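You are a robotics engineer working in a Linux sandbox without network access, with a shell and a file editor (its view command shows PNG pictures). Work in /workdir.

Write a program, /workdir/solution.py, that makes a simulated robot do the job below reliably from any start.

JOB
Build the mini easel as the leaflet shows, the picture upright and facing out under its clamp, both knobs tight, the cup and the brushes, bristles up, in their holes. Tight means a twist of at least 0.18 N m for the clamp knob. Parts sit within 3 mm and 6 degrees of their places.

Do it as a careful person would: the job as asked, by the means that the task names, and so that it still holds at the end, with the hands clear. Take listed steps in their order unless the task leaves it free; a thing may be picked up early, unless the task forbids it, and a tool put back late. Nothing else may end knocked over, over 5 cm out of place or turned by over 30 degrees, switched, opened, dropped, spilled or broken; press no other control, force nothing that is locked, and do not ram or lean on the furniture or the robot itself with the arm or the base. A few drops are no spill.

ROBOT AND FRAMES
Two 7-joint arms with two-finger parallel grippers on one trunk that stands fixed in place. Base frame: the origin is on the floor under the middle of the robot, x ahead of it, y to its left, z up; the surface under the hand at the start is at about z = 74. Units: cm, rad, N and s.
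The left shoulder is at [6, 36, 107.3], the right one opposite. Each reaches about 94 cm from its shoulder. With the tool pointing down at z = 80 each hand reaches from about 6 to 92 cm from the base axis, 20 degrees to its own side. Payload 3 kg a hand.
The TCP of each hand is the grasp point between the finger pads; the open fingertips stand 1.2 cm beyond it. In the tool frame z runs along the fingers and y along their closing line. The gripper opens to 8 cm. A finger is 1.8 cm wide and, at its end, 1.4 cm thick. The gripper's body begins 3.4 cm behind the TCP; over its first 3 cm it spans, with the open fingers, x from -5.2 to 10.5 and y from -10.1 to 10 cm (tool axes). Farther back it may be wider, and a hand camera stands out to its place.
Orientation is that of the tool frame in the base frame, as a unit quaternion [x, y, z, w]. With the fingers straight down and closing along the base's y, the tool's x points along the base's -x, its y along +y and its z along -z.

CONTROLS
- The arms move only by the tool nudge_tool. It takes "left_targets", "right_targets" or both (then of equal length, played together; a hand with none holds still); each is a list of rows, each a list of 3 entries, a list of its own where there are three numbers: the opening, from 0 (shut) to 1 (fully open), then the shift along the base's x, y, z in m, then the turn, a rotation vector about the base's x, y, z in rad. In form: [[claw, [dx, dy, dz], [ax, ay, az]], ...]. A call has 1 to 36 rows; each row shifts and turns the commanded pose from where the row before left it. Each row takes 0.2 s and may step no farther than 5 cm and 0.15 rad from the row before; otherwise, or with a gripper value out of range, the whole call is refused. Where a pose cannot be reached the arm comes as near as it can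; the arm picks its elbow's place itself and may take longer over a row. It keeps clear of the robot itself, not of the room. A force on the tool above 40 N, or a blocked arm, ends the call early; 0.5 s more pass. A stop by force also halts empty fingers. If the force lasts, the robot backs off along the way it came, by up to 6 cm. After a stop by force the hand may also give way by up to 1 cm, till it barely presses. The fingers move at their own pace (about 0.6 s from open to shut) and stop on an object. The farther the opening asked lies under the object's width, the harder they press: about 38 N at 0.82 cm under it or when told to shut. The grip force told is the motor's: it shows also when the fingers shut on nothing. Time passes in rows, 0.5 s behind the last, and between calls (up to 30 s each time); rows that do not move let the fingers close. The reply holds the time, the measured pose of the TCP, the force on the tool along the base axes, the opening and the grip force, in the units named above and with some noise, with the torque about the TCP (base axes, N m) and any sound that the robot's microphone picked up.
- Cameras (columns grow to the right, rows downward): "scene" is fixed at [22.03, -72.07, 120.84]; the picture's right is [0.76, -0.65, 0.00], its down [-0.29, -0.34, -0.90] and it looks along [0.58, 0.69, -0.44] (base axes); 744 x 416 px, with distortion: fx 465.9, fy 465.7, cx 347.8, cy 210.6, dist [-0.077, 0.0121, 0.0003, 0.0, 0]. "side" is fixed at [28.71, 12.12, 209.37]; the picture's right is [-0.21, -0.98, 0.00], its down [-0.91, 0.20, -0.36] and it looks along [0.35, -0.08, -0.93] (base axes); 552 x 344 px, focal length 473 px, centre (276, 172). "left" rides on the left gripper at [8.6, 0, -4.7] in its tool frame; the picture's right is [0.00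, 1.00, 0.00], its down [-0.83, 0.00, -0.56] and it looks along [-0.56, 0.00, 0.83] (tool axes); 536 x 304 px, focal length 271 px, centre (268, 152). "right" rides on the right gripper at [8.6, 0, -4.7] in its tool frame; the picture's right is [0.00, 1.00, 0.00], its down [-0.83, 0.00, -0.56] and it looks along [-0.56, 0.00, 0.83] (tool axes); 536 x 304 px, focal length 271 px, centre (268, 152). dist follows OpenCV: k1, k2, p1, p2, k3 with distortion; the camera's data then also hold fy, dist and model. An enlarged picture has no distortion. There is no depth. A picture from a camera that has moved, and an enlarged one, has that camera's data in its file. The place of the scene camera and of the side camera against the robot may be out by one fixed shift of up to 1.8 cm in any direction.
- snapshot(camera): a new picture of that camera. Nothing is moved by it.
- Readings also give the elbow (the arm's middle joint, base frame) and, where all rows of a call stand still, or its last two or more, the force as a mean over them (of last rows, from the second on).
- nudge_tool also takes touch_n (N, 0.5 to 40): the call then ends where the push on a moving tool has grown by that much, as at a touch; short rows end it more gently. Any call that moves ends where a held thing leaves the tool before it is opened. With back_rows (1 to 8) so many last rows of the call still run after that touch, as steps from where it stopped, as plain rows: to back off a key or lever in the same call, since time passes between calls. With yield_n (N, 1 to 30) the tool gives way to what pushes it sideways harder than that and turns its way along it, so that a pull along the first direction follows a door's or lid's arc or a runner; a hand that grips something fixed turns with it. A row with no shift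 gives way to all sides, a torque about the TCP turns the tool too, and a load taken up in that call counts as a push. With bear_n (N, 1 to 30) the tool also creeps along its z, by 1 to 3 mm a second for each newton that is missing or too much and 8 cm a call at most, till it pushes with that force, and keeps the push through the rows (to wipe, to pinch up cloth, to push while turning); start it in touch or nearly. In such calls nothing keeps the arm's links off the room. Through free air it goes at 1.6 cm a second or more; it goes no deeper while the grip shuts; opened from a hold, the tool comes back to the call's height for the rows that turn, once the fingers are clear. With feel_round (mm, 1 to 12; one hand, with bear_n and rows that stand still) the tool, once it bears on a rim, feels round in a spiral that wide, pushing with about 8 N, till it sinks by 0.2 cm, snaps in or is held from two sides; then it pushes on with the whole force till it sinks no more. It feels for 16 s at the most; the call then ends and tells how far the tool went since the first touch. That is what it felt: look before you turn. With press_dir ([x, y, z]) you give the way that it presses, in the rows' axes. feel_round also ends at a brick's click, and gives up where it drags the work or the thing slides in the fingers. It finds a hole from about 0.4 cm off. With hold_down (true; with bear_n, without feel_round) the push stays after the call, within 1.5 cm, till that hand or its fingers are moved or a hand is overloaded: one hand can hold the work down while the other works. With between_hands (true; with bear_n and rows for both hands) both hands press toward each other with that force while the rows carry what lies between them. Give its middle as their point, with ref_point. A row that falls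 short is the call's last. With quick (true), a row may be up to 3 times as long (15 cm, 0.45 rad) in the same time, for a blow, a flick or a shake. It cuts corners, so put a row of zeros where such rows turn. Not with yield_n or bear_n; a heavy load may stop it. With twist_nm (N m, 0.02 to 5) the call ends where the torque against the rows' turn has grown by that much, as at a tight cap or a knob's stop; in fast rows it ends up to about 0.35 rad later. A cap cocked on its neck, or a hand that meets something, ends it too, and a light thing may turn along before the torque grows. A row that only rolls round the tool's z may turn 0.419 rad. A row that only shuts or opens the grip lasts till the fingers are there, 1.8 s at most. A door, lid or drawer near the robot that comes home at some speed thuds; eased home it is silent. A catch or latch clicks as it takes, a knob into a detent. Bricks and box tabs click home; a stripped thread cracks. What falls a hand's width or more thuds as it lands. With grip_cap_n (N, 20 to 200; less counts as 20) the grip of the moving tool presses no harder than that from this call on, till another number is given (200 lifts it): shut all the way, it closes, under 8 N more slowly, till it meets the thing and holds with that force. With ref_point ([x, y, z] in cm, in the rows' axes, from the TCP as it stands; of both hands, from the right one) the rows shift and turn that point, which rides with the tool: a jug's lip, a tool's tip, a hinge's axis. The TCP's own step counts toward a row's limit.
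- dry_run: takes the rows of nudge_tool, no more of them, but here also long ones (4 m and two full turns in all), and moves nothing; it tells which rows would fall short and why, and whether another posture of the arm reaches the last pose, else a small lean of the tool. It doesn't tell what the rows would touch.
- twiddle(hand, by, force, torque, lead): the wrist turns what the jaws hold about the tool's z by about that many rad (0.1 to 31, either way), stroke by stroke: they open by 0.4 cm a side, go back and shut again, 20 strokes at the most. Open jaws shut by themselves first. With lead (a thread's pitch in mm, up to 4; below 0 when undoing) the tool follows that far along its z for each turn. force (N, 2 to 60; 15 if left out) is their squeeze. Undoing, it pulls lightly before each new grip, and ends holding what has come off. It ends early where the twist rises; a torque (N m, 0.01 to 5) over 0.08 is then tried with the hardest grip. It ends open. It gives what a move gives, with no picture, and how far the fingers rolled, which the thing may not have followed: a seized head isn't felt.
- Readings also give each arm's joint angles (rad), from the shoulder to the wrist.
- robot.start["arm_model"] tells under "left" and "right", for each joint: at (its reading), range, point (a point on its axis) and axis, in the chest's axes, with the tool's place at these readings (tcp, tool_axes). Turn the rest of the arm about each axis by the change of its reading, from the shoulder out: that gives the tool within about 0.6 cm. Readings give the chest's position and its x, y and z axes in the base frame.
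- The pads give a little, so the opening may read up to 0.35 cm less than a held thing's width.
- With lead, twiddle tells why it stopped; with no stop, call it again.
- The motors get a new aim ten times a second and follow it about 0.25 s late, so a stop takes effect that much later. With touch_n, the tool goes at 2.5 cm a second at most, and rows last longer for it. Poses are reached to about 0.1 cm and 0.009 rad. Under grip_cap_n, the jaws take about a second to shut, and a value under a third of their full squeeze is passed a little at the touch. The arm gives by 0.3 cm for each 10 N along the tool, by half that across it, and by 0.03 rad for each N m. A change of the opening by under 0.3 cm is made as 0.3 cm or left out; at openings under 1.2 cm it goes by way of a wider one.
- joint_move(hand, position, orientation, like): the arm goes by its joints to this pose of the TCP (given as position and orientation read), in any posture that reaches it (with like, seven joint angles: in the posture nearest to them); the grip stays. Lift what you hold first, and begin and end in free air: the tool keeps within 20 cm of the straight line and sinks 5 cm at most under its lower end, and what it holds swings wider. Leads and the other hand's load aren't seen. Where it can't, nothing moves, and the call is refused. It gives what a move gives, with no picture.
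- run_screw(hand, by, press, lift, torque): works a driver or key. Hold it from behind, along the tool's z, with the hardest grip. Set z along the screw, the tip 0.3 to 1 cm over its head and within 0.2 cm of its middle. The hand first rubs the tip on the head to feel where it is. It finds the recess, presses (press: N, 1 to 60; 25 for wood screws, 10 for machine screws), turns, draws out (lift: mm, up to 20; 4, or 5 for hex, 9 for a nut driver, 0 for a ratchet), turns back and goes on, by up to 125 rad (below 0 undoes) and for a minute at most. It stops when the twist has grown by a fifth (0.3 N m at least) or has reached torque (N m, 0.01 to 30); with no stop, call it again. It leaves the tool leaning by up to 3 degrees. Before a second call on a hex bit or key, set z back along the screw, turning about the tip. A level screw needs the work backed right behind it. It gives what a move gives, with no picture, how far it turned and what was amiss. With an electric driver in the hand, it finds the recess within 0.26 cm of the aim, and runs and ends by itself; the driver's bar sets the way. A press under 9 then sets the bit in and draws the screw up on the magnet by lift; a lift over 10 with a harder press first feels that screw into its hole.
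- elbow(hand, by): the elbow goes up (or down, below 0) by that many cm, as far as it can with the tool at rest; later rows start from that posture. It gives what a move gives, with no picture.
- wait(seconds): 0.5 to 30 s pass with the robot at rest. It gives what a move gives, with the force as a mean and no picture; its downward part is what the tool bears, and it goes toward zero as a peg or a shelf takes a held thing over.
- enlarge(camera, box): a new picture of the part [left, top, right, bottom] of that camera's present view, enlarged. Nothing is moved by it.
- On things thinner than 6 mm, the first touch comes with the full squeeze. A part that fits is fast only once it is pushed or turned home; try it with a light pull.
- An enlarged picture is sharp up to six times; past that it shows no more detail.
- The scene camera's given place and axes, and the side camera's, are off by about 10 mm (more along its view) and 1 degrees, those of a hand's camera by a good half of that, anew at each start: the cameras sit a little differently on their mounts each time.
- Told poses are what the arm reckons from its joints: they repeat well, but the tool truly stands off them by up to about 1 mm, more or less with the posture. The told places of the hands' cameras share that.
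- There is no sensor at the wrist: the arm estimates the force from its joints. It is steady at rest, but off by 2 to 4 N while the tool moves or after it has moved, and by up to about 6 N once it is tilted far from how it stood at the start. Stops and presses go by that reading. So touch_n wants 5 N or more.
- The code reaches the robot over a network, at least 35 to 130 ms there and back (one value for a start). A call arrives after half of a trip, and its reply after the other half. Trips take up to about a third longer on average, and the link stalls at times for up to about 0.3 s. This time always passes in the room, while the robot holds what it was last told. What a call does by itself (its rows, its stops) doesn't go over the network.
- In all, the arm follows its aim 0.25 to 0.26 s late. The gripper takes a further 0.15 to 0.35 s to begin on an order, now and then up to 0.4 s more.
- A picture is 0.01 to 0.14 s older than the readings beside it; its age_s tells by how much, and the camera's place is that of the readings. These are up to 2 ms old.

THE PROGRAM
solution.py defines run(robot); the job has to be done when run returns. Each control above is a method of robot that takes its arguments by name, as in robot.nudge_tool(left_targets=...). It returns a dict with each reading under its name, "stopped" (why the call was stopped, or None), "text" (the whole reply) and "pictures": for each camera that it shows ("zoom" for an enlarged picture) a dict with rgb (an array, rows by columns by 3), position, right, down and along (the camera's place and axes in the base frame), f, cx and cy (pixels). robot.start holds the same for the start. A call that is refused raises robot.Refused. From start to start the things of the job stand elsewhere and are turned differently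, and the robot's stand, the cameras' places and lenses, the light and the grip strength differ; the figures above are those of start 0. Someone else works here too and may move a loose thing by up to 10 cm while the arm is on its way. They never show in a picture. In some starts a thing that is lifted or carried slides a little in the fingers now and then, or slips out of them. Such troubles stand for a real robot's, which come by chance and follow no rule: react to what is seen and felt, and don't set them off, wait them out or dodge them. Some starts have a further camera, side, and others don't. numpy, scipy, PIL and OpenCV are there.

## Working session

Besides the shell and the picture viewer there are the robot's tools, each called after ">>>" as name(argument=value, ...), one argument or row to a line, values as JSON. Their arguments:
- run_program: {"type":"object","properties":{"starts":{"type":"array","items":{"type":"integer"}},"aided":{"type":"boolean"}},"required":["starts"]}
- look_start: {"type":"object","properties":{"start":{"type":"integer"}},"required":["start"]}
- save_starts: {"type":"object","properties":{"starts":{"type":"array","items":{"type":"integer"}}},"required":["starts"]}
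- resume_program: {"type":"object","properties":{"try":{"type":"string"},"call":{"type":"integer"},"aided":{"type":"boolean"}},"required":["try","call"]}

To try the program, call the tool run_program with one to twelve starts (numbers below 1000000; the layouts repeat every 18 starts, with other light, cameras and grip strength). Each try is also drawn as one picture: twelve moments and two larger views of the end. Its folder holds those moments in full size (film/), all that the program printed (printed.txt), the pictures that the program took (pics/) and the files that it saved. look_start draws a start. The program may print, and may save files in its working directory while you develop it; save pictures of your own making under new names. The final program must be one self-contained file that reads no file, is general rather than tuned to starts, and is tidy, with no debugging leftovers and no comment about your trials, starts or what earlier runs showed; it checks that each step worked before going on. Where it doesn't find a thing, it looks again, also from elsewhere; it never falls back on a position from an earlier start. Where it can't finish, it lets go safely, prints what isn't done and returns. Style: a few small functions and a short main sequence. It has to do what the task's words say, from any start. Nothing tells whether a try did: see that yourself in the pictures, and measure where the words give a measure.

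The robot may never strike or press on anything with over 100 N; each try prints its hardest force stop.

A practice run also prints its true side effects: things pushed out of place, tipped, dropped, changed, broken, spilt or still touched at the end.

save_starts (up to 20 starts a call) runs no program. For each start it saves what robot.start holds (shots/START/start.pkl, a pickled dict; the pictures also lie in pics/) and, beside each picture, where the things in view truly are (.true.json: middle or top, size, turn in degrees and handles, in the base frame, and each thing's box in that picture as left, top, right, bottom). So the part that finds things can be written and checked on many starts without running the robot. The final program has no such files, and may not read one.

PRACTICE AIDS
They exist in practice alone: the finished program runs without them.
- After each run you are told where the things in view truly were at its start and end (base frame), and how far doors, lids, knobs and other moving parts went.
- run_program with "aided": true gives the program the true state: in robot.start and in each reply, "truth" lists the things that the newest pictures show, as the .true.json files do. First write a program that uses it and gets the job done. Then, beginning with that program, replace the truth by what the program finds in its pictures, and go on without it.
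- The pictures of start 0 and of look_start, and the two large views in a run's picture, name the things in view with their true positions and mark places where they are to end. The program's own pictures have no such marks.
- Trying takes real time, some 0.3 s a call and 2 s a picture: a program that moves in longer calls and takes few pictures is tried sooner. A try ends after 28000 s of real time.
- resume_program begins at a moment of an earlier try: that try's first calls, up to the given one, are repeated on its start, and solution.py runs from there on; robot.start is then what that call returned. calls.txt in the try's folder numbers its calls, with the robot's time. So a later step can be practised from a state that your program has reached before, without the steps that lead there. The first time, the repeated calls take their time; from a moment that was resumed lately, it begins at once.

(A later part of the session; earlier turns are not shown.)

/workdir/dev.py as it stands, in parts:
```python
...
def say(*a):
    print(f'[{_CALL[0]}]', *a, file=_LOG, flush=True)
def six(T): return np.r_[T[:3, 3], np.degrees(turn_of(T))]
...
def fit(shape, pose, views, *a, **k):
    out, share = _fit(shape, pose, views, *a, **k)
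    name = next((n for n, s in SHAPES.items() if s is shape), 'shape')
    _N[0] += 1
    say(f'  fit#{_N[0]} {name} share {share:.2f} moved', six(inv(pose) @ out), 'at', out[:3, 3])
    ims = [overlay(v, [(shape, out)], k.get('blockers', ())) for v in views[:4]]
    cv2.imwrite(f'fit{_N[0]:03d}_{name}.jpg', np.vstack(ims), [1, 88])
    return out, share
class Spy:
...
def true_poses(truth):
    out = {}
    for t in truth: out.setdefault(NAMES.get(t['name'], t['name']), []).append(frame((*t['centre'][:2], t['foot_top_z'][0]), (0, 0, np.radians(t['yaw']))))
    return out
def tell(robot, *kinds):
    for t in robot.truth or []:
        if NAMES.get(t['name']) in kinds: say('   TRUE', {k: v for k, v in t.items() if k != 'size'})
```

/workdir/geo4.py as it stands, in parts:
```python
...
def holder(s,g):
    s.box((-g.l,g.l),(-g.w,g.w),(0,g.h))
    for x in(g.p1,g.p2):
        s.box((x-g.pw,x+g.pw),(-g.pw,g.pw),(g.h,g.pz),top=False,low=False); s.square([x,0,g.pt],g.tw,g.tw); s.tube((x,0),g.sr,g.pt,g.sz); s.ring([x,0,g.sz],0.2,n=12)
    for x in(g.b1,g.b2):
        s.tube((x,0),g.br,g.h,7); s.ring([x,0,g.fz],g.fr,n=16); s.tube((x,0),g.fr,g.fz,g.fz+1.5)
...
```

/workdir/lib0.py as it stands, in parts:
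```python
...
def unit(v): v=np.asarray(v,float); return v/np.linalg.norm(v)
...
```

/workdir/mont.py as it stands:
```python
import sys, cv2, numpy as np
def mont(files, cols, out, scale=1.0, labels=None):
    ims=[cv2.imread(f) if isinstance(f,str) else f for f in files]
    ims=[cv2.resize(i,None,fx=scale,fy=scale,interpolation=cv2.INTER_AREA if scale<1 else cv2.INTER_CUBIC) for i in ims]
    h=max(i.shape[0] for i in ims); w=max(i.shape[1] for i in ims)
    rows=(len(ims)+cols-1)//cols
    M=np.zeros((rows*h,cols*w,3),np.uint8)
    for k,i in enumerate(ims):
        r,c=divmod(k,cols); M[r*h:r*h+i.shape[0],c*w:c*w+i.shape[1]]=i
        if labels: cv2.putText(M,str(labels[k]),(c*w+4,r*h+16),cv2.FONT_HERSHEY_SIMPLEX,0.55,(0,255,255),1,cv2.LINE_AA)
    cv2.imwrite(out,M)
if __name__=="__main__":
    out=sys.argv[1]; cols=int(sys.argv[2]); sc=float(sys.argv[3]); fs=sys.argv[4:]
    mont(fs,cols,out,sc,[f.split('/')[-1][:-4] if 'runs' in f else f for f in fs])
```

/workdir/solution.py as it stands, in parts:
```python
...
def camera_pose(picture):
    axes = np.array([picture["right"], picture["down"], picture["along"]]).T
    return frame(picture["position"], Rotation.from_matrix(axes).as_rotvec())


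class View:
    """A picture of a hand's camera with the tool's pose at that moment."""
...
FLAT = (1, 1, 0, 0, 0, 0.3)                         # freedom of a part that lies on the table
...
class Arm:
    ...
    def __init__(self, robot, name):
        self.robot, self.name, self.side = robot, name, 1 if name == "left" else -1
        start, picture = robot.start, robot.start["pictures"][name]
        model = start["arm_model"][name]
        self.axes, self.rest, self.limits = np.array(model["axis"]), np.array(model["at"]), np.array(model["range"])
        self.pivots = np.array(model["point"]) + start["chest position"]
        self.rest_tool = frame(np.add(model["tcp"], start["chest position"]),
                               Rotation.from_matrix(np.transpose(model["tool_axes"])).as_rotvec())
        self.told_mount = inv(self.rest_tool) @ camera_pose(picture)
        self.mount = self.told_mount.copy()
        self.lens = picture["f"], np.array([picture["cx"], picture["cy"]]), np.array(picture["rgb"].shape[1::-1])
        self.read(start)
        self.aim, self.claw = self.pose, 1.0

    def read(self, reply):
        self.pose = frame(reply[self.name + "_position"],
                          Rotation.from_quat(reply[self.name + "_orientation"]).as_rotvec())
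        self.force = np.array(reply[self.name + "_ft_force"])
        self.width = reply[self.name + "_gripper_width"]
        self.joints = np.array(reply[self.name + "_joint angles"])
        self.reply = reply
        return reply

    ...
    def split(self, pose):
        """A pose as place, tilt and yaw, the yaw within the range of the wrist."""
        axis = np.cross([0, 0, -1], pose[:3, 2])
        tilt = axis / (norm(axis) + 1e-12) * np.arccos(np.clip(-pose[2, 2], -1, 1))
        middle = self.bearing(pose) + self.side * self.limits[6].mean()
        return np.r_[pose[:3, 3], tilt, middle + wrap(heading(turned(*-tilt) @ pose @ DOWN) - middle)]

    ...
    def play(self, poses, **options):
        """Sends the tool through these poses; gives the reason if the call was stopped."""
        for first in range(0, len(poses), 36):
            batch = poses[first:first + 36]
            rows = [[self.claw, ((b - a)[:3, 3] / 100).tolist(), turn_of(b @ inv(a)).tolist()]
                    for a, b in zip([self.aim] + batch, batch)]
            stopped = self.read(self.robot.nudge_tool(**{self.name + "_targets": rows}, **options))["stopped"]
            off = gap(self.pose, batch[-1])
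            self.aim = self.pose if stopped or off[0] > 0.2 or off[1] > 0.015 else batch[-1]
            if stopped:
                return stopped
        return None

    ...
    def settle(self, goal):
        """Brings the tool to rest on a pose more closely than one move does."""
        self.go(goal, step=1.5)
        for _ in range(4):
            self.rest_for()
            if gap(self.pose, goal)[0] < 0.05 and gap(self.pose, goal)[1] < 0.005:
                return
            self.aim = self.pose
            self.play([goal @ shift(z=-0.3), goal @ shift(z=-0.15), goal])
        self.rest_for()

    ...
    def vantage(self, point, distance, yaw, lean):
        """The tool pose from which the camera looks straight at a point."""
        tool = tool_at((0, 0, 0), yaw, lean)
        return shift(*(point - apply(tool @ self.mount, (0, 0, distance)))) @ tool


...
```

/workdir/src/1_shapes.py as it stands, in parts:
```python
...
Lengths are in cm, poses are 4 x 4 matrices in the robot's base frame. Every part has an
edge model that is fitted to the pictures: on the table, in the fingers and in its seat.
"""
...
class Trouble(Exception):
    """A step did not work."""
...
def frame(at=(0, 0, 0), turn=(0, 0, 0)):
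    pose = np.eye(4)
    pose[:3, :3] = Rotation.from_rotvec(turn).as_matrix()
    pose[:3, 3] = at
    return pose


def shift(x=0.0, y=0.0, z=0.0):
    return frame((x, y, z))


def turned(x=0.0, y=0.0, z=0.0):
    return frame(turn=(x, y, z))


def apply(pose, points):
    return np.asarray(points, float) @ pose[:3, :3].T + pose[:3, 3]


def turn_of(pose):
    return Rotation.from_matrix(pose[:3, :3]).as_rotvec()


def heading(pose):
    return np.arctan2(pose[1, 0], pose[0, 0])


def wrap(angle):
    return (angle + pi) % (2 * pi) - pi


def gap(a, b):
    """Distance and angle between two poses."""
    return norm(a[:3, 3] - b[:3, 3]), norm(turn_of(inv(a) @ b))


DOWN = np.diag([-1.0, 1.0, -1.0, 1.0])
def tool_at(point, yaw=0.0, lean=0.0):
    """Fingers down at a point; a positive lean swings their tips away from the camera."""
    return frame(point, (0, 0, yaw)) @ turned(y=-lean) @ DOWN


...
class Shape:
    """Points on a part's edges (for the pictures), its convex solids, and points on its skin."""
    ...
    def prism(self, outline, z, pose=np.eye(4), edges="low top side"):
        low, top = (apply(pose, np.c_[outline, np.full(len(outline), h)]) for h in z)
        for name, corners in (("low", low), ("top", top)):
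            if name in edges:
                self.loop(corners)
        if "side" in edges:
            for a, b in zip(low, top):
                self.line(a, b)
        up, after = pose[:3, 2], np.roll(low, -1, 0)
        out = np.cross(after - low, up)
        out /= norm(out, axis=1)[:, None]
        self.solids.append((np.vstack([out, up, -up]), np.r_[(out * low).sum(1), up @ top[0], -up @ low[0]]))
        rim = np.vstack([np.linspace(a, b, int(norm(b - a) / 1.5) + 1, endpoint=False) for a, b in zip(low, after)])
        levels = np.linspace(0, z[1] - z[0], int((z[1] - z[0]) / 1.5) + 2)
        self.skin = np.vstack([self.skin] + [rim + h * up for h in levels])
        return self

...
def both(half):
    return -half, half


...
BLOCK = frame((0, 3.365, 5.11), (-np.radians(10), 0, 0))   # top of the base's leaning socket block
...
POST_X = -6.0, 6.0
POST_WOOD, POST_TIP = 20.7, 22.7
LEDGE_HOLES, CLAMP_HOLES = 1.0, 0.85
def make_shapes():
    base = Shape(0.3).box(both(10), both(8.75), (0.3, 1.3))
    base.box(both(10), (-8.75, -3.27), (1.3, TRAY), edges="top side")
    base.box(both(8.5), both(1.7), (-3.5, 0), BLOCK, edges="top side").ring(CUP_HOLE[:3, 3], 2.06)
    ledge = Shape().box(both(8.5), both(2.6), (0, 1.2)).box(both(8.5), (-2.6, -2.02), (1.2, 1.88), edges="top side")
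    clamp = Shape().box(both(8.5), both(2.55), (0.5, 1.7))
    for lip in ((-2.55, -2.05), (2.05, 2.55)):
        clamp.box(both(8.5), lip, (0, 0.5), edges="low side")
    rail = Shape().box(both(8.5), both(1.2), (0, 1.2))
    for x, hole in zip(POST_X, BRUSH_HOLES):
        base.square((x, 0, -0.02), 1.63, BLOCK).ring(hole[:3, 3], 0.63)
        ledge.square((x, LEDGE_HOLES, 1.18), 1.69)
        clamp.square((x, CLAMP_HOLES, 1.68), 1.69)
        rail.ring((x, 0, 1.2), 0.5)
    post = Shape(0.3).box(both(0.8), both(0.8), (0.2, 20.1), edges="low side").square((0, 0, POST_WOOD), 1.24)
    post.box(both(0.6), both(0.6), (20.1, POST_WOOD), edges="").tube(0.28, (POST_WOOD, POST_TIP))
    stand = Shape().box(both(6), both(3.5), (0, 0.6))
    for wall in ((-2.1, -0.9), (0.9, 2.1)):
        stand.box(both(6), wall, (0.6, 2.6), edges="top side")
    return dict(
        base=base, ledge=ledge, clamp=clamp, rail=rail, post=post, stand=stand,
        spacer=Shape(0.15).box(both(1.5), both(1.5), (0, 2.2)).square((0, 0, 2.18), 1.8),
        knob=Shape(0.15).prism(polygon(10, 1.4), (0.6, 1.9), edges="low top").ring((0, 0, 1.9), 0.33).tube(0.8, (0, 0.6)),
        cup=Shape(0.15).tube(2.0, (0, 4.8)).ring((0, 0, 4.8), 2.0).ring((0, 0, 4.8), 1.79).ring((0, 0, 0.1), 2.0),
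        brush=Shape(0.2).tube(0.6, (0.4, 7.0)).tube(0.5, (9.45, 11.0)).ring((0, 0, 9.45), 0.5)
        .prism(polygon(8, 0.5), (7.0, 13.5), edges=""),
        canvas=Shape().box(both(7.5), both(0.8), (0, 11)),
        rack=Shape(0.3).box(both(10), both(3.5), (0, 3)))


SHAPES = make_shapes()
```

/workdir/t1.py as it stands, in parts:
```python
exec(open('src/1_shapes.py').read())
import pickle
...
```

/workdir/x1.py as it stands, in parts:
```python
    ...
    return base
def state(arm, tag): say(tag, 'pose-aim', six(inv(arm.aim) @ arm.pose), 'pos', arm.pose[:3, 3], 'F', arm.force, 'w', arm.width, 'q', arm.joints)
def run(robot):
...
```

View /workdir/view/a.png

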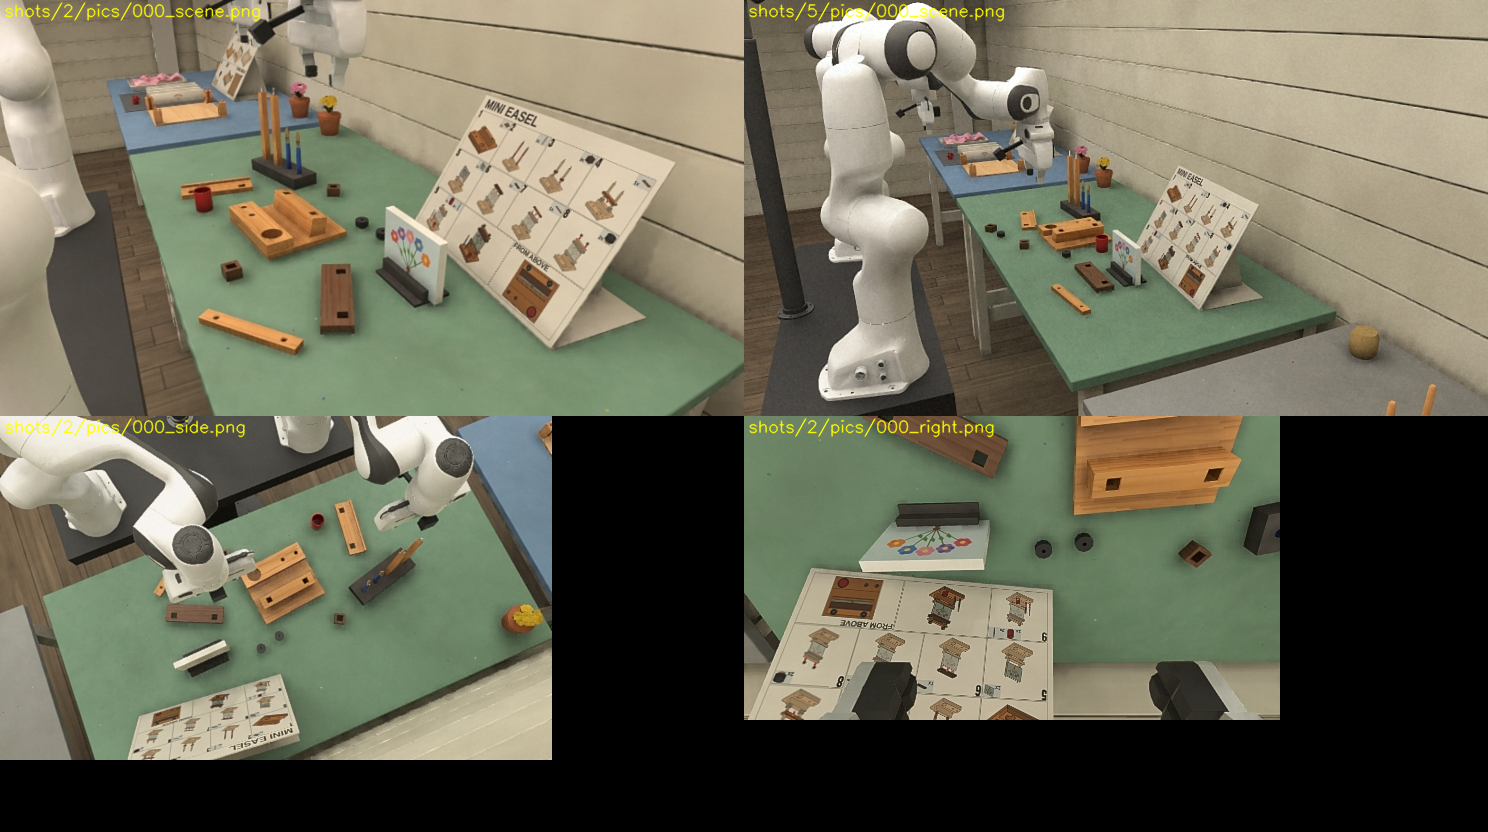

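```bash
cd /workdir; cp -r src src_old; python3 - <<'E'
s=open('src/1_shapes.py').read()
s=s.replace('''        self.skin = np.vstack([self.skin] + [rim + h * up for h in levels])
''','''        lid = [top.mean(0) + share * (rim - low.mean(0))[::2] for share in np.arange(0.5, 1, 0.5) * (len(rim) > 24)]
        self.skin = np.vstack([self.skin, top.mean(0), *lid] + [rim + h * up for h in levels])
''')
s=s.replace('''        lid = [top.mean(0) + share * (rim - low.mean(0))[::2] for share in np.arange(0.5, 1, 0.5) * (len(rim) > 24)]
        self.skin = np.vstack([self.skin, top.mean(0), *lid] + [rim + h * up for h in levels])
''','''        lid = top.mean(0) + (rim[::3] - low.mean(0)) / 2
        self.skin = np.vstack([self.skin, lid] + [rim + h * up for h in levels])
''')
s=s.replace('''        rack=Shape(0.3).box(both(10), both(3.5), (0, 3)))
''','''        rack=Shape(0.3).box(both(10), both(3.5), (0, 3)),
        leaflet=Shape(1.0).box(both(21), (0, 0.1), (0, 29.7), turned(x=-0.47)))
''')
s=s.replace('''def heading(pose):''','''def unit(vectors):
    return vectors / (norm(vectors, axis=-1, keepdims=True) + 1e-12)


def heading(pose):''')
s+='''

class Part:
    """A thing on the table. It rides with its holder: another part, a hand or nothing."""

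    def __init__(self, kind, pose, holder=None):
        self.kind, self.shape = kind, SHAPES[kind]
        self.put(pose, holder)

    def put(self, pose, holder=None):
        self.holder, self.offset = holder, inv(holder.pose) @ pose if holder else pose

    @property
    def pose(self):
        return self.holder.pose @ self.offset if self.holder else self.offset

    @property
    def skin(self):
        return apply(self.pose, self.shape.skin)
'''
open('src/1_shapes.py','w').write(s)
E
cat > src/3_arm.py <<'E'


# ---------------------------------------------------------------- the arms

UPPER_ARM, FOREARM, WRIST_BACK, WRIST_OUT = 32.66, 39.28, 20.7, 8.8
HAND = [(both(2.0), both(10.2), (-6, -3.4)), (both(2.7), both(10.4), (-11, -6)), (both(4.6), both(10.2), (-15, -11)),
        ((-5.2, 0), both(1.6), (-8.6, -4.2)), ((7.3, 11.3), both(1.5), (-8.4, -4.0)), ((2, 9), both(0.6), (-10.2, -6.6))]
BERTH = 3.0                                         # room that a travelling arm likes to have


def finger_boxes(opening):
    return [(both(0.95), sorted(side * (opening / 2 + np.array(y))), z)
            for side in (1, -1) for y, z in (((0, 1.5), (-1, 1.2)), ((0, 2.6), (-3.4, -1)))]


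def box_distance(local, box):
    box = np.array(box, "f4")
    return np.sqrt(sum(np.maximum(abs(local[..., i] - box[i].mean()) - np.ptp(box[i]) / 2, 0) ** 2
                       for i in range(3)).min(-1))


def link_distance(points, a, b):
    """Least distance of the points from each of the lines a to b."""
    offset, line = points - a[:, None].astype("f4"), (b - a).astype("f4")[:, None]
    share = np.clip((offset * line).sum(2) / (line ** 2).sum(2), 0, 1)
    return norm(offset - share[..., None] * line, axis=2).min(1)


class Arm:
    """One arm: its readings, its commanded pose, its camera, and where it can go."""

    def __init__(self, robot, name, bench):
        self.robot, self.name, self.bench, self.side = robot, name, bench, 1 if name == "left" else -1
        start, picture = robot.start, robot.start["pictures"][name]
        model = start["arm_model"][name]
        self.shoulder = np.add(model["point"][0], start["chest position"])
        self.mid_twist = self.side * np.mean(model["range"][6])
        tool = frame(np.add(model["tcp"], start["chest position"]),
                     Rotation.from_matrix(np.transpose(model["tool_axes"])).as_rotvec())
        self.told_mount = inv(tool) @ camera_pose(picture)
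        self.mount = self.told_mount.copy()
        self.lens = picture["f"], np.array([picture["cx"], picture["cy"]]), np.array(picture["rgb"].shape[1::-1])
        self.read(start)
        self.aim, self.claw = self.pose, 1.0

    def read(self, reply):
        self.pose = frame(reply[self.name + "_position"],
                          Rotation.from_quat(reply[self.name + "_orientation"]).as_rotvec())
        self.force = np.array(reply[self.name + "_ft_force"])
        self.width = reply[self.name + "_gripper_width"]
        return reply

    @property
    def load(self):
        return next((part for part in self.bench.parts if part.holder is self), None)

    def bearing(self, point):
        return np.arctan2(*(point - self.shoulder)[1::-1])

    def skeleton(self, tools):
        """Elbow and wrist at these tool poses, and the ease of each: over 0 is in reach, 1 is comfortable."""
        along = tools[:, :3, 2]
        hub = tools[:, :3, 3] - WRIST_BACK * along
        forearm = (hub - self.shoulder) * (1, 1, 0)
        for _ in range(2):
            out = unit(forearm - (forearm * along).sum(1)[:, None] * along)
            wrist = hub - WRIST_OUT * out
            span, ray = norm(wrist - self.shoulder, axis=1), unit(wrist - self.shoulder)
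            up = unit((0, 0, 1) - ray[:, 2:] * ray)
            dip = np.arccos(np.clip((FOREARM ** 2 + span ** 2 - UPPER_ARM ** 2) / (2 * FOREARM * span), -1, 1))[:, None]
            elbow = wrist - FOREARM * (np.cos(dip) * ray - np.sin(dip) * up)
            forearm = np.cos(dip + 0.21) * ray - np.sin(dip + 0.21) * up
        bend = np.arccos((forearm * along).sum(1)) * np.sign((out * (hub - self.shoulder))[:, :2].sum(1))
        twist = np.arctan2(-(out * tools[:, :3, 1]).sum(1), -(out * tools[:, :3, 0]).sum(1))
        ease = [(71 - span) / 4, (span - 24) / 4, (bend - 0.12) / 0.25, (2.55 - abs(wrap(twist - self.mid_twist))) / 0.5]
        return elbow, wrist, np.min(ease, axis=0)

    def room(self, tools, parts, opening, load=None):
        """The arm's least distance from these parts, the table and the wall at each tool pose."""
        tools = np.asarray(tools)
        points = np.vstack([part.skin for part in parts] + [self.shoulder - (99, 0, 0)]).astype("f4")
        elbow, wrist, ease = self.skeleton(tools)
        room = [np.where(ease > 0, 99, -1), link_distance(points, wrist, elbow) - 7,
                link_distance(points, *(tools[:, :3, 3] - back * tools[:, :3, 2] for back in (15, 26))) - 4.7]
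        bodies = [(tools, HAND, 0), (tools, finger_boxes(opening), BERTH)]
        if load:
            bodies.append((tools @ load.offset, [np.c_[load.shape.skin.min(0), load.shape.skin.max(0)]], 0))
        for poses, boxes, low_allowance in bodies:
            local = (points - poses[:, None, :3, 3].astype("f4")) @ poses[:, :3, :3].astype("f4")
            room += [box_distance(local, box) for box in boxes]
            corners = np.vstack([list(product(*box)) for box in boxes]) @ poses[:, :3, :3].swapaxes(1, 2) + poses[:, None, :3, 3]
            room += [corners[..., 2].min(1) - self.bench.table + low_allowance, self.bench.wall - corners[..., 0].max(1)]
        return np.min(room, axis=0)

    def split(self, pose):
        """A pose as place, tilt and yaw, the yaw within the range of the wrist."""
        tilt = unit(np.cross([0, 0, -1], pose[:3, 2])) * np.arccos(np.clip(-pose[2, 2], -1, 1))
        middle = self.bearing(pose[:3, 3]) + self.mid_twist
        return np.r_[pose[:3, 3], tilt, middle + wrap(heading(turned(*-tilt) @ pose @ DOWN) - middle)]

    def path(self, start, goals, step, gentle=True):
        """Poses along straight legs through the goals; gentle legs begin and end slowly."""
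        poses = []
        for a, b in zip(map(self.split, [start, *goals]), map(self.split, goals)):
            count = max(norm((b - a)[:3]) / step, (norm((b - a)[3:6]) + abs(b - a)[6]) / 0.13, 0.1)
            shares = np.linspace(0, 1, int(np.ceil(count * (1.5 if gentle else 1))) + 1)[1:, None]
            shares = shares ** 2 * (3 - 2 * shares) if gentle else shares
            poses += [frame(p[:3], p[3:6]) @ turned(z=p[6]) @ DOWN for p in a + shares * (b - a)]
        return poses

    def route(self, goal):
        """Way points to a goal that keep the arm and its load clear of everything."""
        start, load, dice = self.aim, self.load, np.random.default_rng(0)
        others = [part for part in self.bench.parts if part is not load]
        routes = [[goal]]
        for height in max(start[2, 3], goal[2, 3]) + np.array([0, 5, 10, 16, 24]):
            routes.append([shift(z=height - end[2, 3]) @ end for end in (start, goal)] + [goal])
        for _ in range(40):
            routes.append([shift(*dice.uniform((-25, -12, 0), (3, 12, 25))) @ end for end in (start, goal)] + [goal])
        least = 0.7 * min(1.5, *self.room([start, goal], others, self.width, load))
        best, best_squeeze = None, np.inf
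        for route in routes:
            room = self.room(self.path(start, route, 2.0, gentle=False), others, self.width, load)
            squeeze = (np.maximum(0, BERTH - room) ** 2).sum()
            if room.min() >= least and squeeze < best_squeeze - 1:
                best, best_squeeze = route, squeeze
            if best_squeeze < 1 + 6 * np.maximum(0, BERTH - room[[0, -1]]).sum() ** 2:
                break
        if best is None or least <= 0:
            raise Trouble(f"no clear way for the {self.name} hand")
        return best

    def play(self, poses, **options):
        """Sends the tool through these poses; gives the reason if the call was stopped."""
        for first in range(0, len(poses), 36):
            batch = poses[first:first + 36]
            rows = [[self.claw, ((b - a)[:3, 3] / 100).tolist(), turn_of(b @ inv(a)).tolist()]
                    for a, b in zip([self.aim] + batch, batch)]
            stopped = self.read(self.robot.nudge_tool(**{self.name + "_targets": rows}, **options))["stopped"]
            off = gap(self.pose, batch[-1])
            self.aim = self.pose if stopped or off[0] > 0.2 or off[1] > 0.015 else batch[-1]
            if stopped:
                return stopped
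        return None

    def go(self, *goals, step=1.5):
        stopped = self.play(self.path(self.aim, goals, step))
        if stopped or gap(self.pose, goals[-1])[0] > 1:
            raise Trouble(f"the {self.name} hand did not arrive: {stopped or 'out of reach'}")

    def travel(self, goal):
        self.go(*self.route(goal), step=3.0 if self.load else 4.0)

    def feel(self, goal, force=8):
        """Goes slowly toward a goal till it touches; tells whether it did."""
        return bool(self.play(self.path(self.aim, [goal], 0.25, gentle=False), touch_n=force))

    def settle(self, goal):
        """Brings the tool to rest on a pose more closely than one move does."""
        self.go(goal)
        for _ in range(4):
            self.rest()
            if gap(self.pose, goal)[0] < 0.05 and gap(self.pose, goal)[1] < 0.005:
                return
            self.aim = self.pose
            self.play([goal @ shift(z=-0.3), goal @ shift(z=-0.15), goal])
        self.rest()

    def grip(self, width, **options):
        self.claw = float(np.clip(width / 8, 0, 1))
        self.play([self.aim], **options)

    def rest(self, seconds=0.5):
        self.read(self.robot.wait(seconds=seconds))

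    def park(self):
        self.travel(tool_at((38, 48 * self.side, self.bench.table + 38)))

    def look(self, points=None, margin=1.0):
        """A picture of the hand's camera, enlarged to show these points."""
        self.rest()
        if points is None:
            return View(self, self.robot.snapshot(camera=self.name)["pictures"][self.name])
        focal, centre, size = self.lens
        seen = apply(inv(self.pose @ self.mount), points)
        pixels = np.clip(focal * seen[:, :2] / np.maximum(seen[:, 2:], 1) + centre, 0, size)
        span = np.ptp(pixels, axis=0) + 2 * margin * focal / max(seen[:, 2].mean(), 1)
        half = size / 2 * np.clip((span / size).max(), 1 / 6, 1)
        middle = np.clip((pixels.min(0) + pixels.max(0)) / 2, half, size - half)
        box = np.r_[middle - half, middle + half].tolist()
        return View(self, self.robot.enlarge(camera=self.name, box=box)["pictures"]["zoom"])

    def vantage(self, point, distance, yaw, lean):
        """The tool pose from which the camera looks straight at a point."""
        tool = tool_at((0, 0, 0), yaw, lean)
        return shift(*(point - apply(tool @ self.mount, (0, 0, distance)))) @ tool
E
cat > src/5_job.py <<'E'


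# ---------------------------------------------------------------- taking and placing

# For each part: the TCP's place in it, its width there, its symmetry and the leans of the tool that suit it.
HOLDS = dict(
    base=(BLOCK @ shift(z=-1.5), 3.4, 1, (0, 0.3, -0.3, 0.6, -0.6)),
    post=(shift(z=19.8), 1.6, 4, (0, 0.25)),
    spacer=(shift(z=1.45), 3.0, 4, (0,)),
    ledge=(shift(z=1.35), 5.2, 1, (0,)),
    canvas=(shift(z=10.0), 1.6, 1, (0,)),
    clamp=(shift(z=1.45), 5.1, 1, (0,)),
    rail=(shift(z=1.35), 2.4, 2, (0,)),
    knob=(shift(z=1.5), 2.66, 10, (0,)),
    cup=(shift(z=4.0), 4.0, 12, (0, 0.3)),
    brush=(shift(z=10.5), 1.0, 12, (0, 0.3)))
IN_HAND = (0.4, 0.02, 0.4, 0.004, 0.08, 0.006)        # freedom of a part between the pads, in the tool's axes
WOBBLE = (0.02, 0.02, 0.03, 0.02, 0.02, 0.02)       # freedom of a post in its socket


def opening_for(part):
    return min(8.0, HOLDS[part.kind][1] + 2.2)


def best_twin(arm, part, pose, grasp, parts):
    """Of the poses that look alike, the one where this grasp suits the arm best, and how well."""
    twins = [pose @ turned(z=a) for a in np.linspace(0, 2 * pi, HOLDS[part.kind][2], endpoint=False)]
    tools = np.array([[twin @ shift(z=up) @ grasp for up in (0, 3, 7)] for twin in twins]).reshape(-1, 4, 4)
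    room = arm.room(tools, [p for p in parts if p is not part], opening_for(part))
    merit = np.minimum(np.minimum(arm.skeleton(tools)[2], room / 2), 1).reshape(-1, 3).min(1)
    twist = [abs(arm.split(twin @ grasp)[6] - arm.bearing(pose[:3, 3])) for twin in twins]
    best = np.argmax(merit - 0.05 * np.array(twist))
    return twins[best], merit[best]


def plans(bench, part, start, goal):
    """The ways to carry a part from start to goal in one grip, best first: (arm, grasp, start, goal)."""
    hold, _, symmetry, leans = HOLDS[part.kind]
    found = []
    for arm, flip, lean in product(bench.arms, (0, pi)[:1 + symmetry % 2], leans):
        grasp = hold @ tool_at((0, 0, 0), flip, lean)
        (a, merit_a), (b, merit_b) = (best_twin(arm, part, pose, grasp, bench.parts) for pose in (start, goal))
        if min(merit_a, merit_b) > 0.1:
            found.append((min(merit_a, merit_b) + 0.1 * (merit_a + merit_b) - 0.5 * abs(lean), (arm, grasp, a, b)))
    return [plan for _, plan in sorted(found, key=lambda entry: -entry[0])]


def blockers(bench, *parts):
    return [(p.shape, p.pose) for p in bench.parts if p not in parts]


def measure(arm, part, views, play=FLAT, reach=0.6, pivot=None, need=0.5):
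    pose, share = fit(part.shape, part.pose, views, play, reach, pivot, blockers(arm.bench, part))
    if share < need:
        raise Trouble(f"the {part.kind} is not where it was expected")
    part.put(pose, part.holder)


def take(arm, part, grasp, lift):
    bench = arm.bench
    bench.use(arm)
    arm.grip(opening_for(part))
    arm.travel(shift(z=9) @ part.pose @ grasp)
    loose = part.holder is None
    measure(arm, part, [arm.look(part.skin)], FLAT if loose else (0.3, 0.3, 0.03, 0.015, 0.015, 0.05))
    arm.go(part.pose @ shift(z=3.5) @ grasp)
    if arm.feel(part.pose @ grasp, 12):
        raise Trouble(f"the fingers met something at the {part.kind}")
    arm.grip(0)
    if abs(arm.width + 0.1 - HOLDS[part.kind][1]) > 0.35:
        raise Trouble(f"the fingers missed the {part.kind}")
    part.put(arm.pose @ inv(grasp), arm)
    arm.go(part.pose @ shift(z=lift) @ grasp, step=1.0)


def grasp_of(arm):
    """Measures how the load sits between the pads."""
    part = arm.load
    view = arm.look(part.skin, 0.5)
    measure(arm, part, [view], IN_HAND, 0.4, arm.pose, 0.3)
    return inv(part.offset)


def let_go(arm, holder=None, back=6):
    part = arm.load
    part.put(part.pose, holder)
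    arm.grip(opening_for(part) - 0.8)
    arm.go(part.pose @ shift(z=back) @ inv(part.pose) @ arm.aim)
E
cat > x3.py <<'E'
class Bench:
    def __init__(s, robot):
        s.parts, s.table, s.wall, s.busy = [], 74.0, 92, None
        s.arms = [Arm(robot, n, s) for n in ('left', 'right')]
    def use(s, arm):
        if s.busy not in (None, arm): s.busy.park()
        s.busy = arm
    def all(s, kind): return [p for p in s.parts if p.kind == kind]
def calibrate(arm, base):
    views = []
    for yaw, lean in ((0, 0), (0, -0.45), (1.5, 0), (1.5, -0.45), (2.0, 0), (-0.7, -0.2)):
        arm.travel(arm.vantage(base.pose[:3, 3] + (0, 0, 3), 32, arm.bearing(base.pose[:3, 3]) * 0.5 - arm.side * yaw, lean))
        views.append(arm.look(base.skin, 1.5))
    pose = base.pose
    for reach in (1.2, 0.4):
        pose, share = fit(SHAPES['base'], pose, views, (1, 1, 0.3, 0, 0, 0.1), reach, calibrate=True)
    base.put(pose); say('mount', six(inv(arm.told_mount) @ arm.mount))
def load_truth(bench, robot):
    for kind, poses in true_poses(robot.start['truth']).items():
        for p in poses:
            if kind in SHAPES and kind != 'leaflet': bench.parts.append(Part(kind, p))
    for p in bench.parts:
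        if p.kind in ('post', 'brush'): p.put(p.pose, bench.all('rack')[0])
        if p.kind == 'canvas': p.put(p.pose, bench.all('stand')[0])
    bench.parts.append(Part('leaflet', frame((71, -25, 74), (0, 0, -pi / 2))))
def scene_zoom(robot, P, rad, cam='scene'):
    p = SCENE[cam]
    v = apply(inv(camera_pose(p)), P); u = p['f'] * v[:2] / v[2] + [p['cx'], p['cy']]; h = p['f'] * rad / v[2]
    size = np.array(p['rgb'].shape[1::-1]); half = np.array([h * size[0] / size[1], h]); u = np.clip(u, half, size - half)
    return robot.enlarge(camera=cam, box=np.r_[u - half, u + half].tolist())
SCENE = {}
def state(arm, tag): say(tag, 'pose-aim', six(inv(arm.aim) @ arm.pose), 'pos', arm.pose[:3, 3], 'F', arm.force, 'w', arm.width)
def save(bench, name):
    pickle.dump(dict(scene=SCENE, arms=[{k: v for k, v in a.__dict__.items() if k not in ('robot', 'bench')} for a in bench.arms], busy=bench.arms.index(bench.busy),
        parts=[(p.kind, p.pose, (bench.parts + bench.arms).index(p.holder) if p.holder else None) for p in bench.parts]), open(name + '.pkl', 'wb')); say('SAVED', name)
def restore(robot, path):
    d = pickle.load(open(path, 'rb')); SCENE.update(d['scene']); b = Bench.__new__(Bench); b.table, b.wall = 74.0, 92; b.arms = []
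    for a in d['arms']:
        arm = Arm.__new__(Arm); arm.__dict__.update(a); arm.robot, arm.bench = robot, b; b.arms.append(arm)
    b.busy = b.arms[d['busy']]; b.parts = [Part(k, p) for k, p, h in d['parts']]
    for p, (k, pose, h) in zip(b.parts, d['parts']):
        if h is not None: p.put(pose, (b.parts + b.arms)[h])
    return b
def posts_of(bench): 
    base = bench.all('base')[0]
    return sorted([p for p in bench.all('post') if p.holder is base], key=lambda p: (inv(base.pose) @ p.pose)[0, 3])
def sight(arm):
    bench = arm.bench; base = bench.all('base')[0]
    measure(arm, base, [arm.look(base.skin)], need=0.4)
    posts = posts_of(bench)
    if posts:
        v = arm.look(np.vstack([apply(p.pose, [(0, 0, 14), (0, 0, POST_TIP)]) for p in posts]))
        for p in posts:
            measure(arm, p, [v], WOBBLE, 0.5, p.pose @ shift(z=1.0), 0.2); say('tip', apply(inv(base.pose @ BLOCK) @ p.pose, (0, 0, POST_TIP)))
def across(bench, height):
    a, b = (apply(p.pose, [(0, 0, height - 1), (0, 0, height)]) for p in posts_of(bench))
    z = unit(a[1] - a[0] + b[1] - b[0]); x = unit(b[1] - a[1]); x = unit(x - (x @ z) * z)
    T = np.eye(4); T[:3] = np.c_[x, np.cross(z, x), z, (a[1] + b[1]) / 2]; return T
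def mount(robot, bench, part, seat, entry, release, lift=4, peek=(0, 0, 0), go=True):
    P = plans(bench, part, part.pose, seat() @ shift(z=max(release, 0))); say(part.kind, 'plans', [(p[0].name, six(p[1])[3:].round()) for p in P])
    arm, grasp, start, goal = P[0]; twin = inv(seat() @ shift(z=max(release, 0))) @ goal
    part.put(start, part.holder); take(arm, part, grasp, lift)
    arm.travel(seat() @ shift(*peek) @ shift(z=entry + 3) @ twin @ grasp)
    sight(arm); grasp = grasp_of(arm)
    arm.go(seat() @ shift(z=entry + 1.5) @ twin @ grasp); arm.settle(seat() @ shift(z=entry) @ twin @ grasp); state(arm, 'entry')
    scene_zoom(robot, part.pose[:3, 3], 6)
    hit = arm.feel(seat() @ shift(z=release) @ twin @ grasp); say('hit', hit, 'at', six(inv(seat() @ twin) @ part.pose), arm.force)
    scene_zoom(robot, part.pose[:3, 3], 6)
    if not go: return arm
    base = bench.all('base')[0]
    let_go(arm, base); part.put(seat() @ twin, base)
    scene_zoom(robot, apply(base.pose, (0, 3, 13)), 14); tell(robot, part.kind)
    return arm
def stage1(robot):
    SCENE.update(robot.start['pictures'])
    bench = Bench(robot); L, R = bench.arms; load_truth(bench, robot); base = bench.all('base')[0]
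    R.park()
    for arm in (R, L): bench.use(arm); calibrate(arm, base)
    for x in POST_X:
        post = [p for p in bench.all('post') if p.holder is not base][0]
        mount(robot, bench, post, lambda: base.pose @ BLOCK @ shift(x, 0, -3.6), 4.0, -0.5, 5)
    save(bench, 's1')
    return bench
def stage2(robot, bench):
    for post, spacer in zip(posts_of(bench), bench.all('spacer')):
        mount(robot, bench, spacer, lambda: post.pose @ shift(z=3.6), 19.4, 14.7)
    save(bench, 's2')
    mount(robot, bench, bench.all('ledge')[0], lambda: across(bench, POST_WOOD) @ shift(0, -LEDGE_HOLES, 5.8 - POST_WOOD), 17.2, 11.5, peek=(0, -6, 4))
    save(bench, 's3')
def run(robot):
    robot = Spy(robot)
    bench = stage1(robot); stage2(robot, bench)
E
cat > mk.sh <<'E'
#!/bin/bash
# mk.sh experiment.py : builds a development solution.py
cd /workdir; cat src/[1-9]*.py dev.py "$@" > solution.py; python3 -c "import ast;ast.parse(open('solution.py').read())"
E
chmod +x mk.sh; ./mk.sh x3.py
cat > t2.py <<'E'
import os; os.chdir('/tmp')
exec(open('/workdir/solution.py').read())
class Rb: start=pickle.load(open('/workdir/shots/2/start.pkl','rb'))
b=Bench(Rb); L,R=b.arms
for pos,yaw,q,el in (((52.61,8.49,77.51),0,0,0),((34.38,-4.27,75.42),0,0,0),((57.68,43.95,94.24),0,0,0)):
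    print(L.skeleton(np.array([tool_at(pos,yaw)])))
print(L.skeleton(L.pose[None]), Rb.start['left_elbow'], R.skeleton(R.pose[None]), Rb.start['right_elbow'])
import json,glob
T={}
for f in glob.glob('/workdir/shots/2/pics/*.true.json'):
    for t in json.load(open(f)): T[t['name'],tuple(t['centre'])]=t
Rb.start['truth']=list(T.values()); load_truth(b,Rb); print([(p.kind,len(p.skin)) for p in b.parts])
base=b.all('base')[0]
t=time.time(); print(len(plans(b,b.all('post')[0],b.all('post')[0].pose,base.pose@BLOCK@shift(6,0,-3.6))), time.time()-t)
t=time.time(); print([p[:3,3] for p in L.route(tool_at((66,19.6,84)))], time.time()-t)
E
python3 t2.py
```

```text
(array([[ 25.77,  24.33, 130.5 ]]), array([[45.03, 12.96, 98.21]]), array([1.1]))
(array([[ 18.92,  17.66, 131.02]]), array([[29.31,  2.92, 96.12]]), array([0.59]))
(array([[ 17.44,  37.78, 137.84]]), array([[ 48.98,  42.62, 114.94]]), array([2.47]))
(array([[  7.45,  36.12, 139.94]]), array([[ 45.27,  38.67, 129.62]]), array([3.67])) [7.39, 36.2, 139.89] (array([[ 10.65, -33.18, 139.51]]), array([[ 43.19, -13.75, 129.17]]), array([2.45])) [10.51, -33.0, 139.51]Traceback (most recent call last):
  File "/workdir/t2.py", line 11, in <module>
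    for t in json.load(open(f)): T[t['name'],tuple(t['centre'])]=t
                                   ~^^^^^^^^
TypeError: string indices must be integers, not 'str'
```

```bash
cd /workdir; python3 -c "
import json;t=json.load(open('shots/2/pics/000_scene.true.json'));print(t.keys())"; sed -i "s/for t in json.load(open(f)):/for t in json.load(open(f))['things']:/" t2.py; python3 t2.py
```

```text
dict_keys(['time_s', 'things'])
(array([[ 25.77,  24.33, 130.5 ]]), array([[45.03, 12.96, 98.21]]), array([1.1]))
(array([[ 18.92,  17.66, 131.02]]), array([[29.31,  2.92, 96.12]]), array([0.59]))
(array([[ 17.44,  37.78, 137.84]]), array([[ 48.98,  42.62, 114.94]]), array([2.47]))
(array([[  7.45,  36.12, 139.94]]), array([[ 45.27,  38.67, 129.62]]), array([3.67])) [7.39, 36.2, 139.89] (array([[ 10.65, -33.18, 139.51]]), array([[ 43.19, -13.75, 129.17]]), array([2.45])) [10.51, -33.0, 139.51]
[('base', 372), ('post', 173), ('post', 173), ('spacer', 40), ('spacer', 40), ('brush', 167), ('brush', 167), ('ledge', 136), ('canvas', 243), ('clamp', 197), ('rail', 66), ('cup', 64), ('knob', 52), ('knob', 52), ('rack', 165), ('stand', 200), ('leaflet', 1280)]
2 0.06800031661987305
[array([ 54.05,  39.26, 108.92]), array([ 66.  ,  19.6 , 108.92]), array([66. , 19.6, 84. ])] 0.03419613838195801
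```

>>> run_program(
  starts=[2],
  aided=true,
)

```text
start 2: the program crashed; ended at 143 s after 83 calls; force stops 0; side effects: easel post is still touched; picture: runs/011_start2/film.png
truly, at the start (base frame, cm): easel base middle [49.5, 8.2, 76.7], turned -85.0 degrees; easel post middle [57.6, 44.0, 85.7], turned -76.0 degrees; spacer block middle [34.4, -4.3, 75.1], turned -88.0 degrees; stubby brush middle [60.2, 33.8, 81.1], turned -76.0 degrees; easel post middle [59.0, 38.7, 85.7], turned -76.0 degrees; spacer block middle [66.0, 19.6, 75.1], turned -120.0 degrees; stubby brush middle [61.2, 29.4, 81.1], turned -76.0 degrees; canvas ledge middle [41.4, 34.8, 74.9], turned 171.0 degrees; posy canvas middle [61.0, -20.9, 80.1], turned -89.0 degrees; canvas clamp middle [47.6, -19.2, 74.8], turned -116.0 degrees; top rail middle [32.4, -20.9, 74.6], turned 128.0 degrees; dipping cup middle [36.2, 25.8, 76.4], turned 90.0 degrees; clamp knob middle [63.6, 1.3, 74.9], turned -50.0 degrees; clamp knob middle [64.9, -5.0, 74.9], turned 171.0 degrees; parts holder middle [59.4, 36.7, 75.5], turned -76.0 degrees; canvas holder middle [61.0, -20.9, 75.3], turned -89.0 degrees
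truly, at the end (base frame, cm): easel base middle [49.5, 8.2, 76.7], turned -85.0 degrees; easel post middle [65.4, 15.7, 75.5], turned -175.0 degrees; spacer block middle [34.4, -4.3, 75.1], turned -88.0 degrees; stubby brush middle [60.2, 33.8, 81.1], turned -76.0 degrees; easel post middle [56.0, 2.8, 93.3], turned -85.0 degrees; spacer block middle [66.0, 19.6, 75.1], turned -120.0 degrees; stubby brush middle [61.2, 29.4, 81.1], turned -76.0 degrees; canvas ledge middle [41.4, 34.8, 74.9], turned 171.0 degrees; posy canvas middle [61.0, -20.9, 80.1], turned -89.0 degrees; canvas clamp middle [47.6, -19.2, 74.8], turned -116.0 degrees; top rail middle [32.4, -20.9, 74.6], turned 128.0 degrees; dipping cup middle [36.2, 25.8, 76.4], turned 90.0 degrees; clamp knob middle [63.6, 1.3, 74.9], turned -50.0 degrees; clamp knob middle [64.9, -5.0, 74.9], turned 171.0 degrees; canvas holder middle [61.0, -20.9, 75.3], turned -89.0 degrees; easel leaflet middle [80.9, -24.8, 87.3], turned -97.0 degrees
Traceback (most recent call last):
  File "solution.py", line 752, in run
    bench = stage1(robot); stage2(robot, bench)
  File "solution.py", line 741, in stage1
    mount(robot, bench, post, lambda: base.pose @ BLOCK @ shift(x, 0, -3.6), 4.0, -0.5, 5)
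    ~~~~~^^^^^^^^^^^^^^^^^^^^^^^^^^^^^^^^^^^^^^^^^^^^^^^^^^^^^^^^^^^^^^^^^^^^^^^^^^^^^^^^^
  File "solution.py", line 724, in mount
    sight(arm); grasp = grasp_of(arm)
    ~~~~~^^^^^
  File "solution.py", line 714, in sight
    measure(arm, p, [v], WOBBLE, 0.5, p.pose @ shift(z=1.0), 0.2); say('tip', apply(inv(base.pose @ BLOCK) @ p.pose, (0, 0, POST_TIP)))
    ~~~~~~~^^^^^^^^^^^^^^^^^^^^^^^^^^^^^^^^^^^^^^^^^^^^^^^^^^^^^^
  File "solution.py", line 582, in measure
    raise Trouble(f"the {part.kind} is not where it was expected")
<run_path>.Trouble: the post is not where it was expected
```

```bash
cd /workdir; cut -c1-230 runs/011_start2/log.txt
```

```text
[19]   fit#1 base share 0.94 moved [-0.11  0.02  0.01  0.    0.    0.17] at [49.51  8.31 74.01]
[19]   fit#2 base share 0.94 moved [-0.    0.   -0.    0.    0.   -0.01] at [49.51  8.31 74.01]
[19] mount [-0.69  0.2   0.68 -0.17 -0.21  0.24]
[38]   fit#3 base share 0.93 moved [ 0.06 -0.08 -0.03  0.    0.    0.04] at [49.43  8.25 73.98]
[38]   fit#4 base share 0.93 moved [ 0.   -0.    0.    0.    0.    0.01] at [49.43  8.25 73.98]
[38] mount [ 0.41 -0.66 -0.94 -0.09 -0.13 -0.21]
[38] post plans [('left', array([  0., 166.,   0.])), ('left', array([  0., 180.,   0.]))]
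[42]   fit#5 post share 0.85 moved [-0.18  0.09 -0.   -0.01 -0.3   0.44] at [57.65 44.19 74.4 ]
[50]   fit#6 base share 1.00 moved [-0.01 -0.03  0.   -0.   -0.   -0.02] at [49.4   8.26 73.98]
[52]   fit#7 post share 0.88 moved [ 0.    0.07 -0.03  0.17  0.35 -0.09] at [52.82 14.69 82.37]
[63] entry pose-aim [ 0.02 -0.   -0.02  0.18 -0.13  0.02] pos [55.57 14.83 99.05] F [ 1.  -2.  -0.1] w 1.54
[65]    > nudge_tool {'touch_n': 8} stopped in row 5 (left hand): the force on the tool changed by as much as was asked; the commanded pose now li []
[65] hit True at [ 0.05 -0.04  3.58 -0.17 -0.01 -0.07] [ 0.5 -1.1  1.1]
[67]    > nudge_tool {}  ['heard: thud']
[69]    TRUE {'name': 'easel post', 'centre': [65.4, 15.7, 75.5], 'yaw': -175.0, 'tilt': 95, 'foot_top_z': [73.8, 77.3]}
[69]    TRUE {'name': 'easel post', 'centre': [59.0, 38.7, 85.7], 'yaw': -76.0, 'tilt': 0, 'foot_top_z': [74.4, 97.1]}
[69] post plans [('left', array([  0., 180.,   0.])), ('left', array([  0., 166.,   0.]))]
[73]   fit#8 post share 0.83 moved [-0.21 -0.02  0.   -0.02 -0.18  0.21] at [58.8  38.63 74.4 ]
[81]   fit#9 base share 0.86 moved [-0.01 -0.01  0.   -0.    0.    0.  ] at [49.39  8.26 73.98]
[83]   fit#10 post share 0.08 moved [-0.    0.    0.    0.09  0.05 -0.  ] at [51.58 14.49 75.54]
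```

View /workdir/runs/011_start2/film.png

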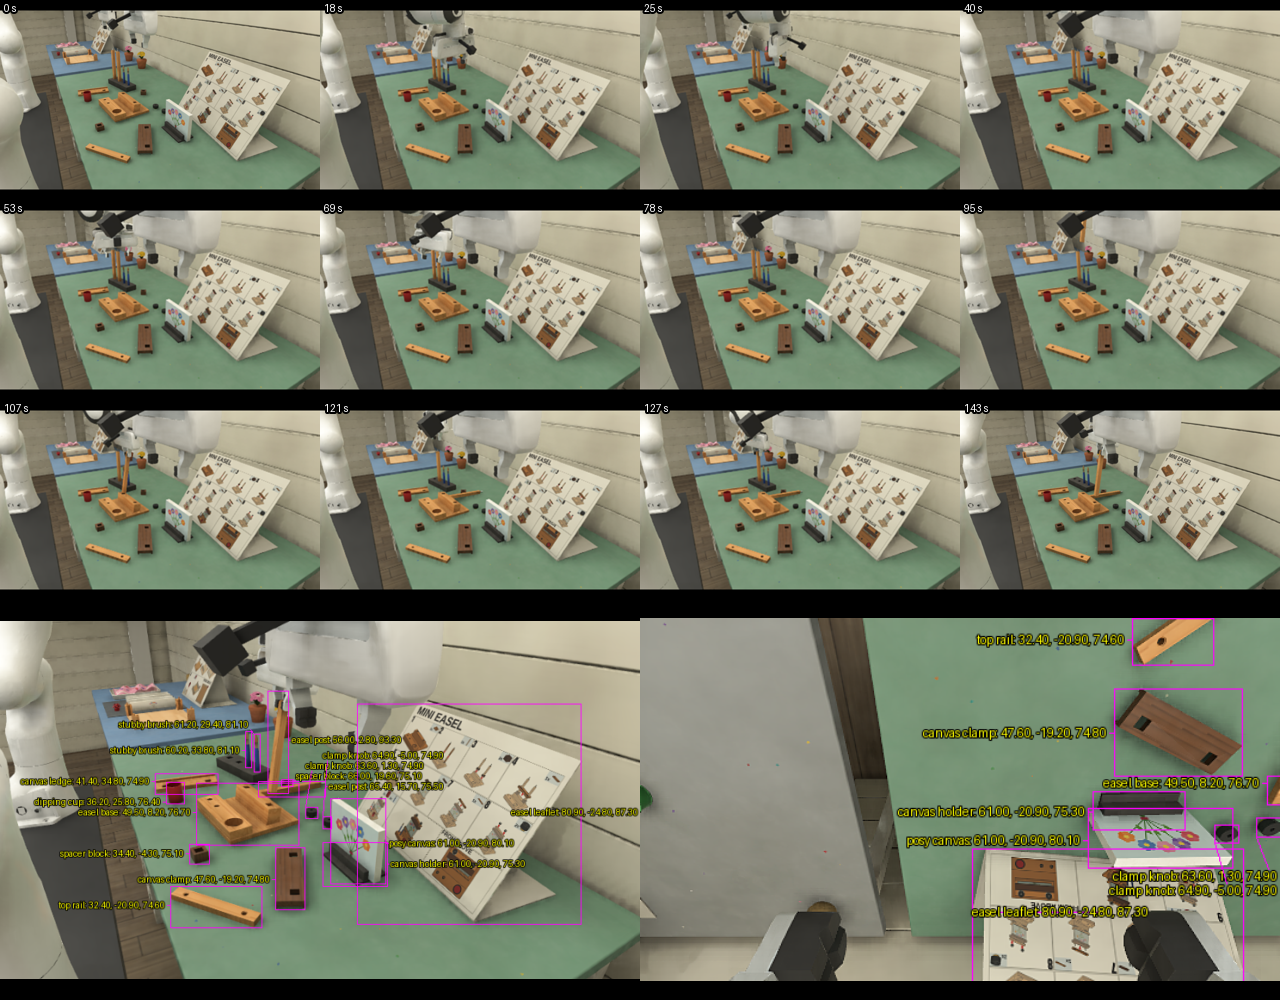

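```bash
cd /workdir; ls runs/011_start2/pics | grep png | tr '\n' ' '; d=runs/011_start2; python3 mont.py view/a.png 2 1.0 $d/fit006_base.jpg $d/fit007_post.jpg $(ls $d/pics/*zoom.png | sed -n '16,17p')
```

```text
000_left.png 000_right.png 000_scene.png 000_side.png 005_zoom.png 008_zoom.png 012_zoom.png 015_zoom.png 019_zoom.png 023_zoom.png 028_zoom.png 032_zoom.png 036_zoom.png 039_zoom.png 043_zoom.png 047_zoom.png 052_zoom.png 062_zoom.png 064_zoom.png 079_zoom.png 081_zoom.png 084_zoom.png 089_zoom.png 099_zoom.png 101_zoom.png 
```

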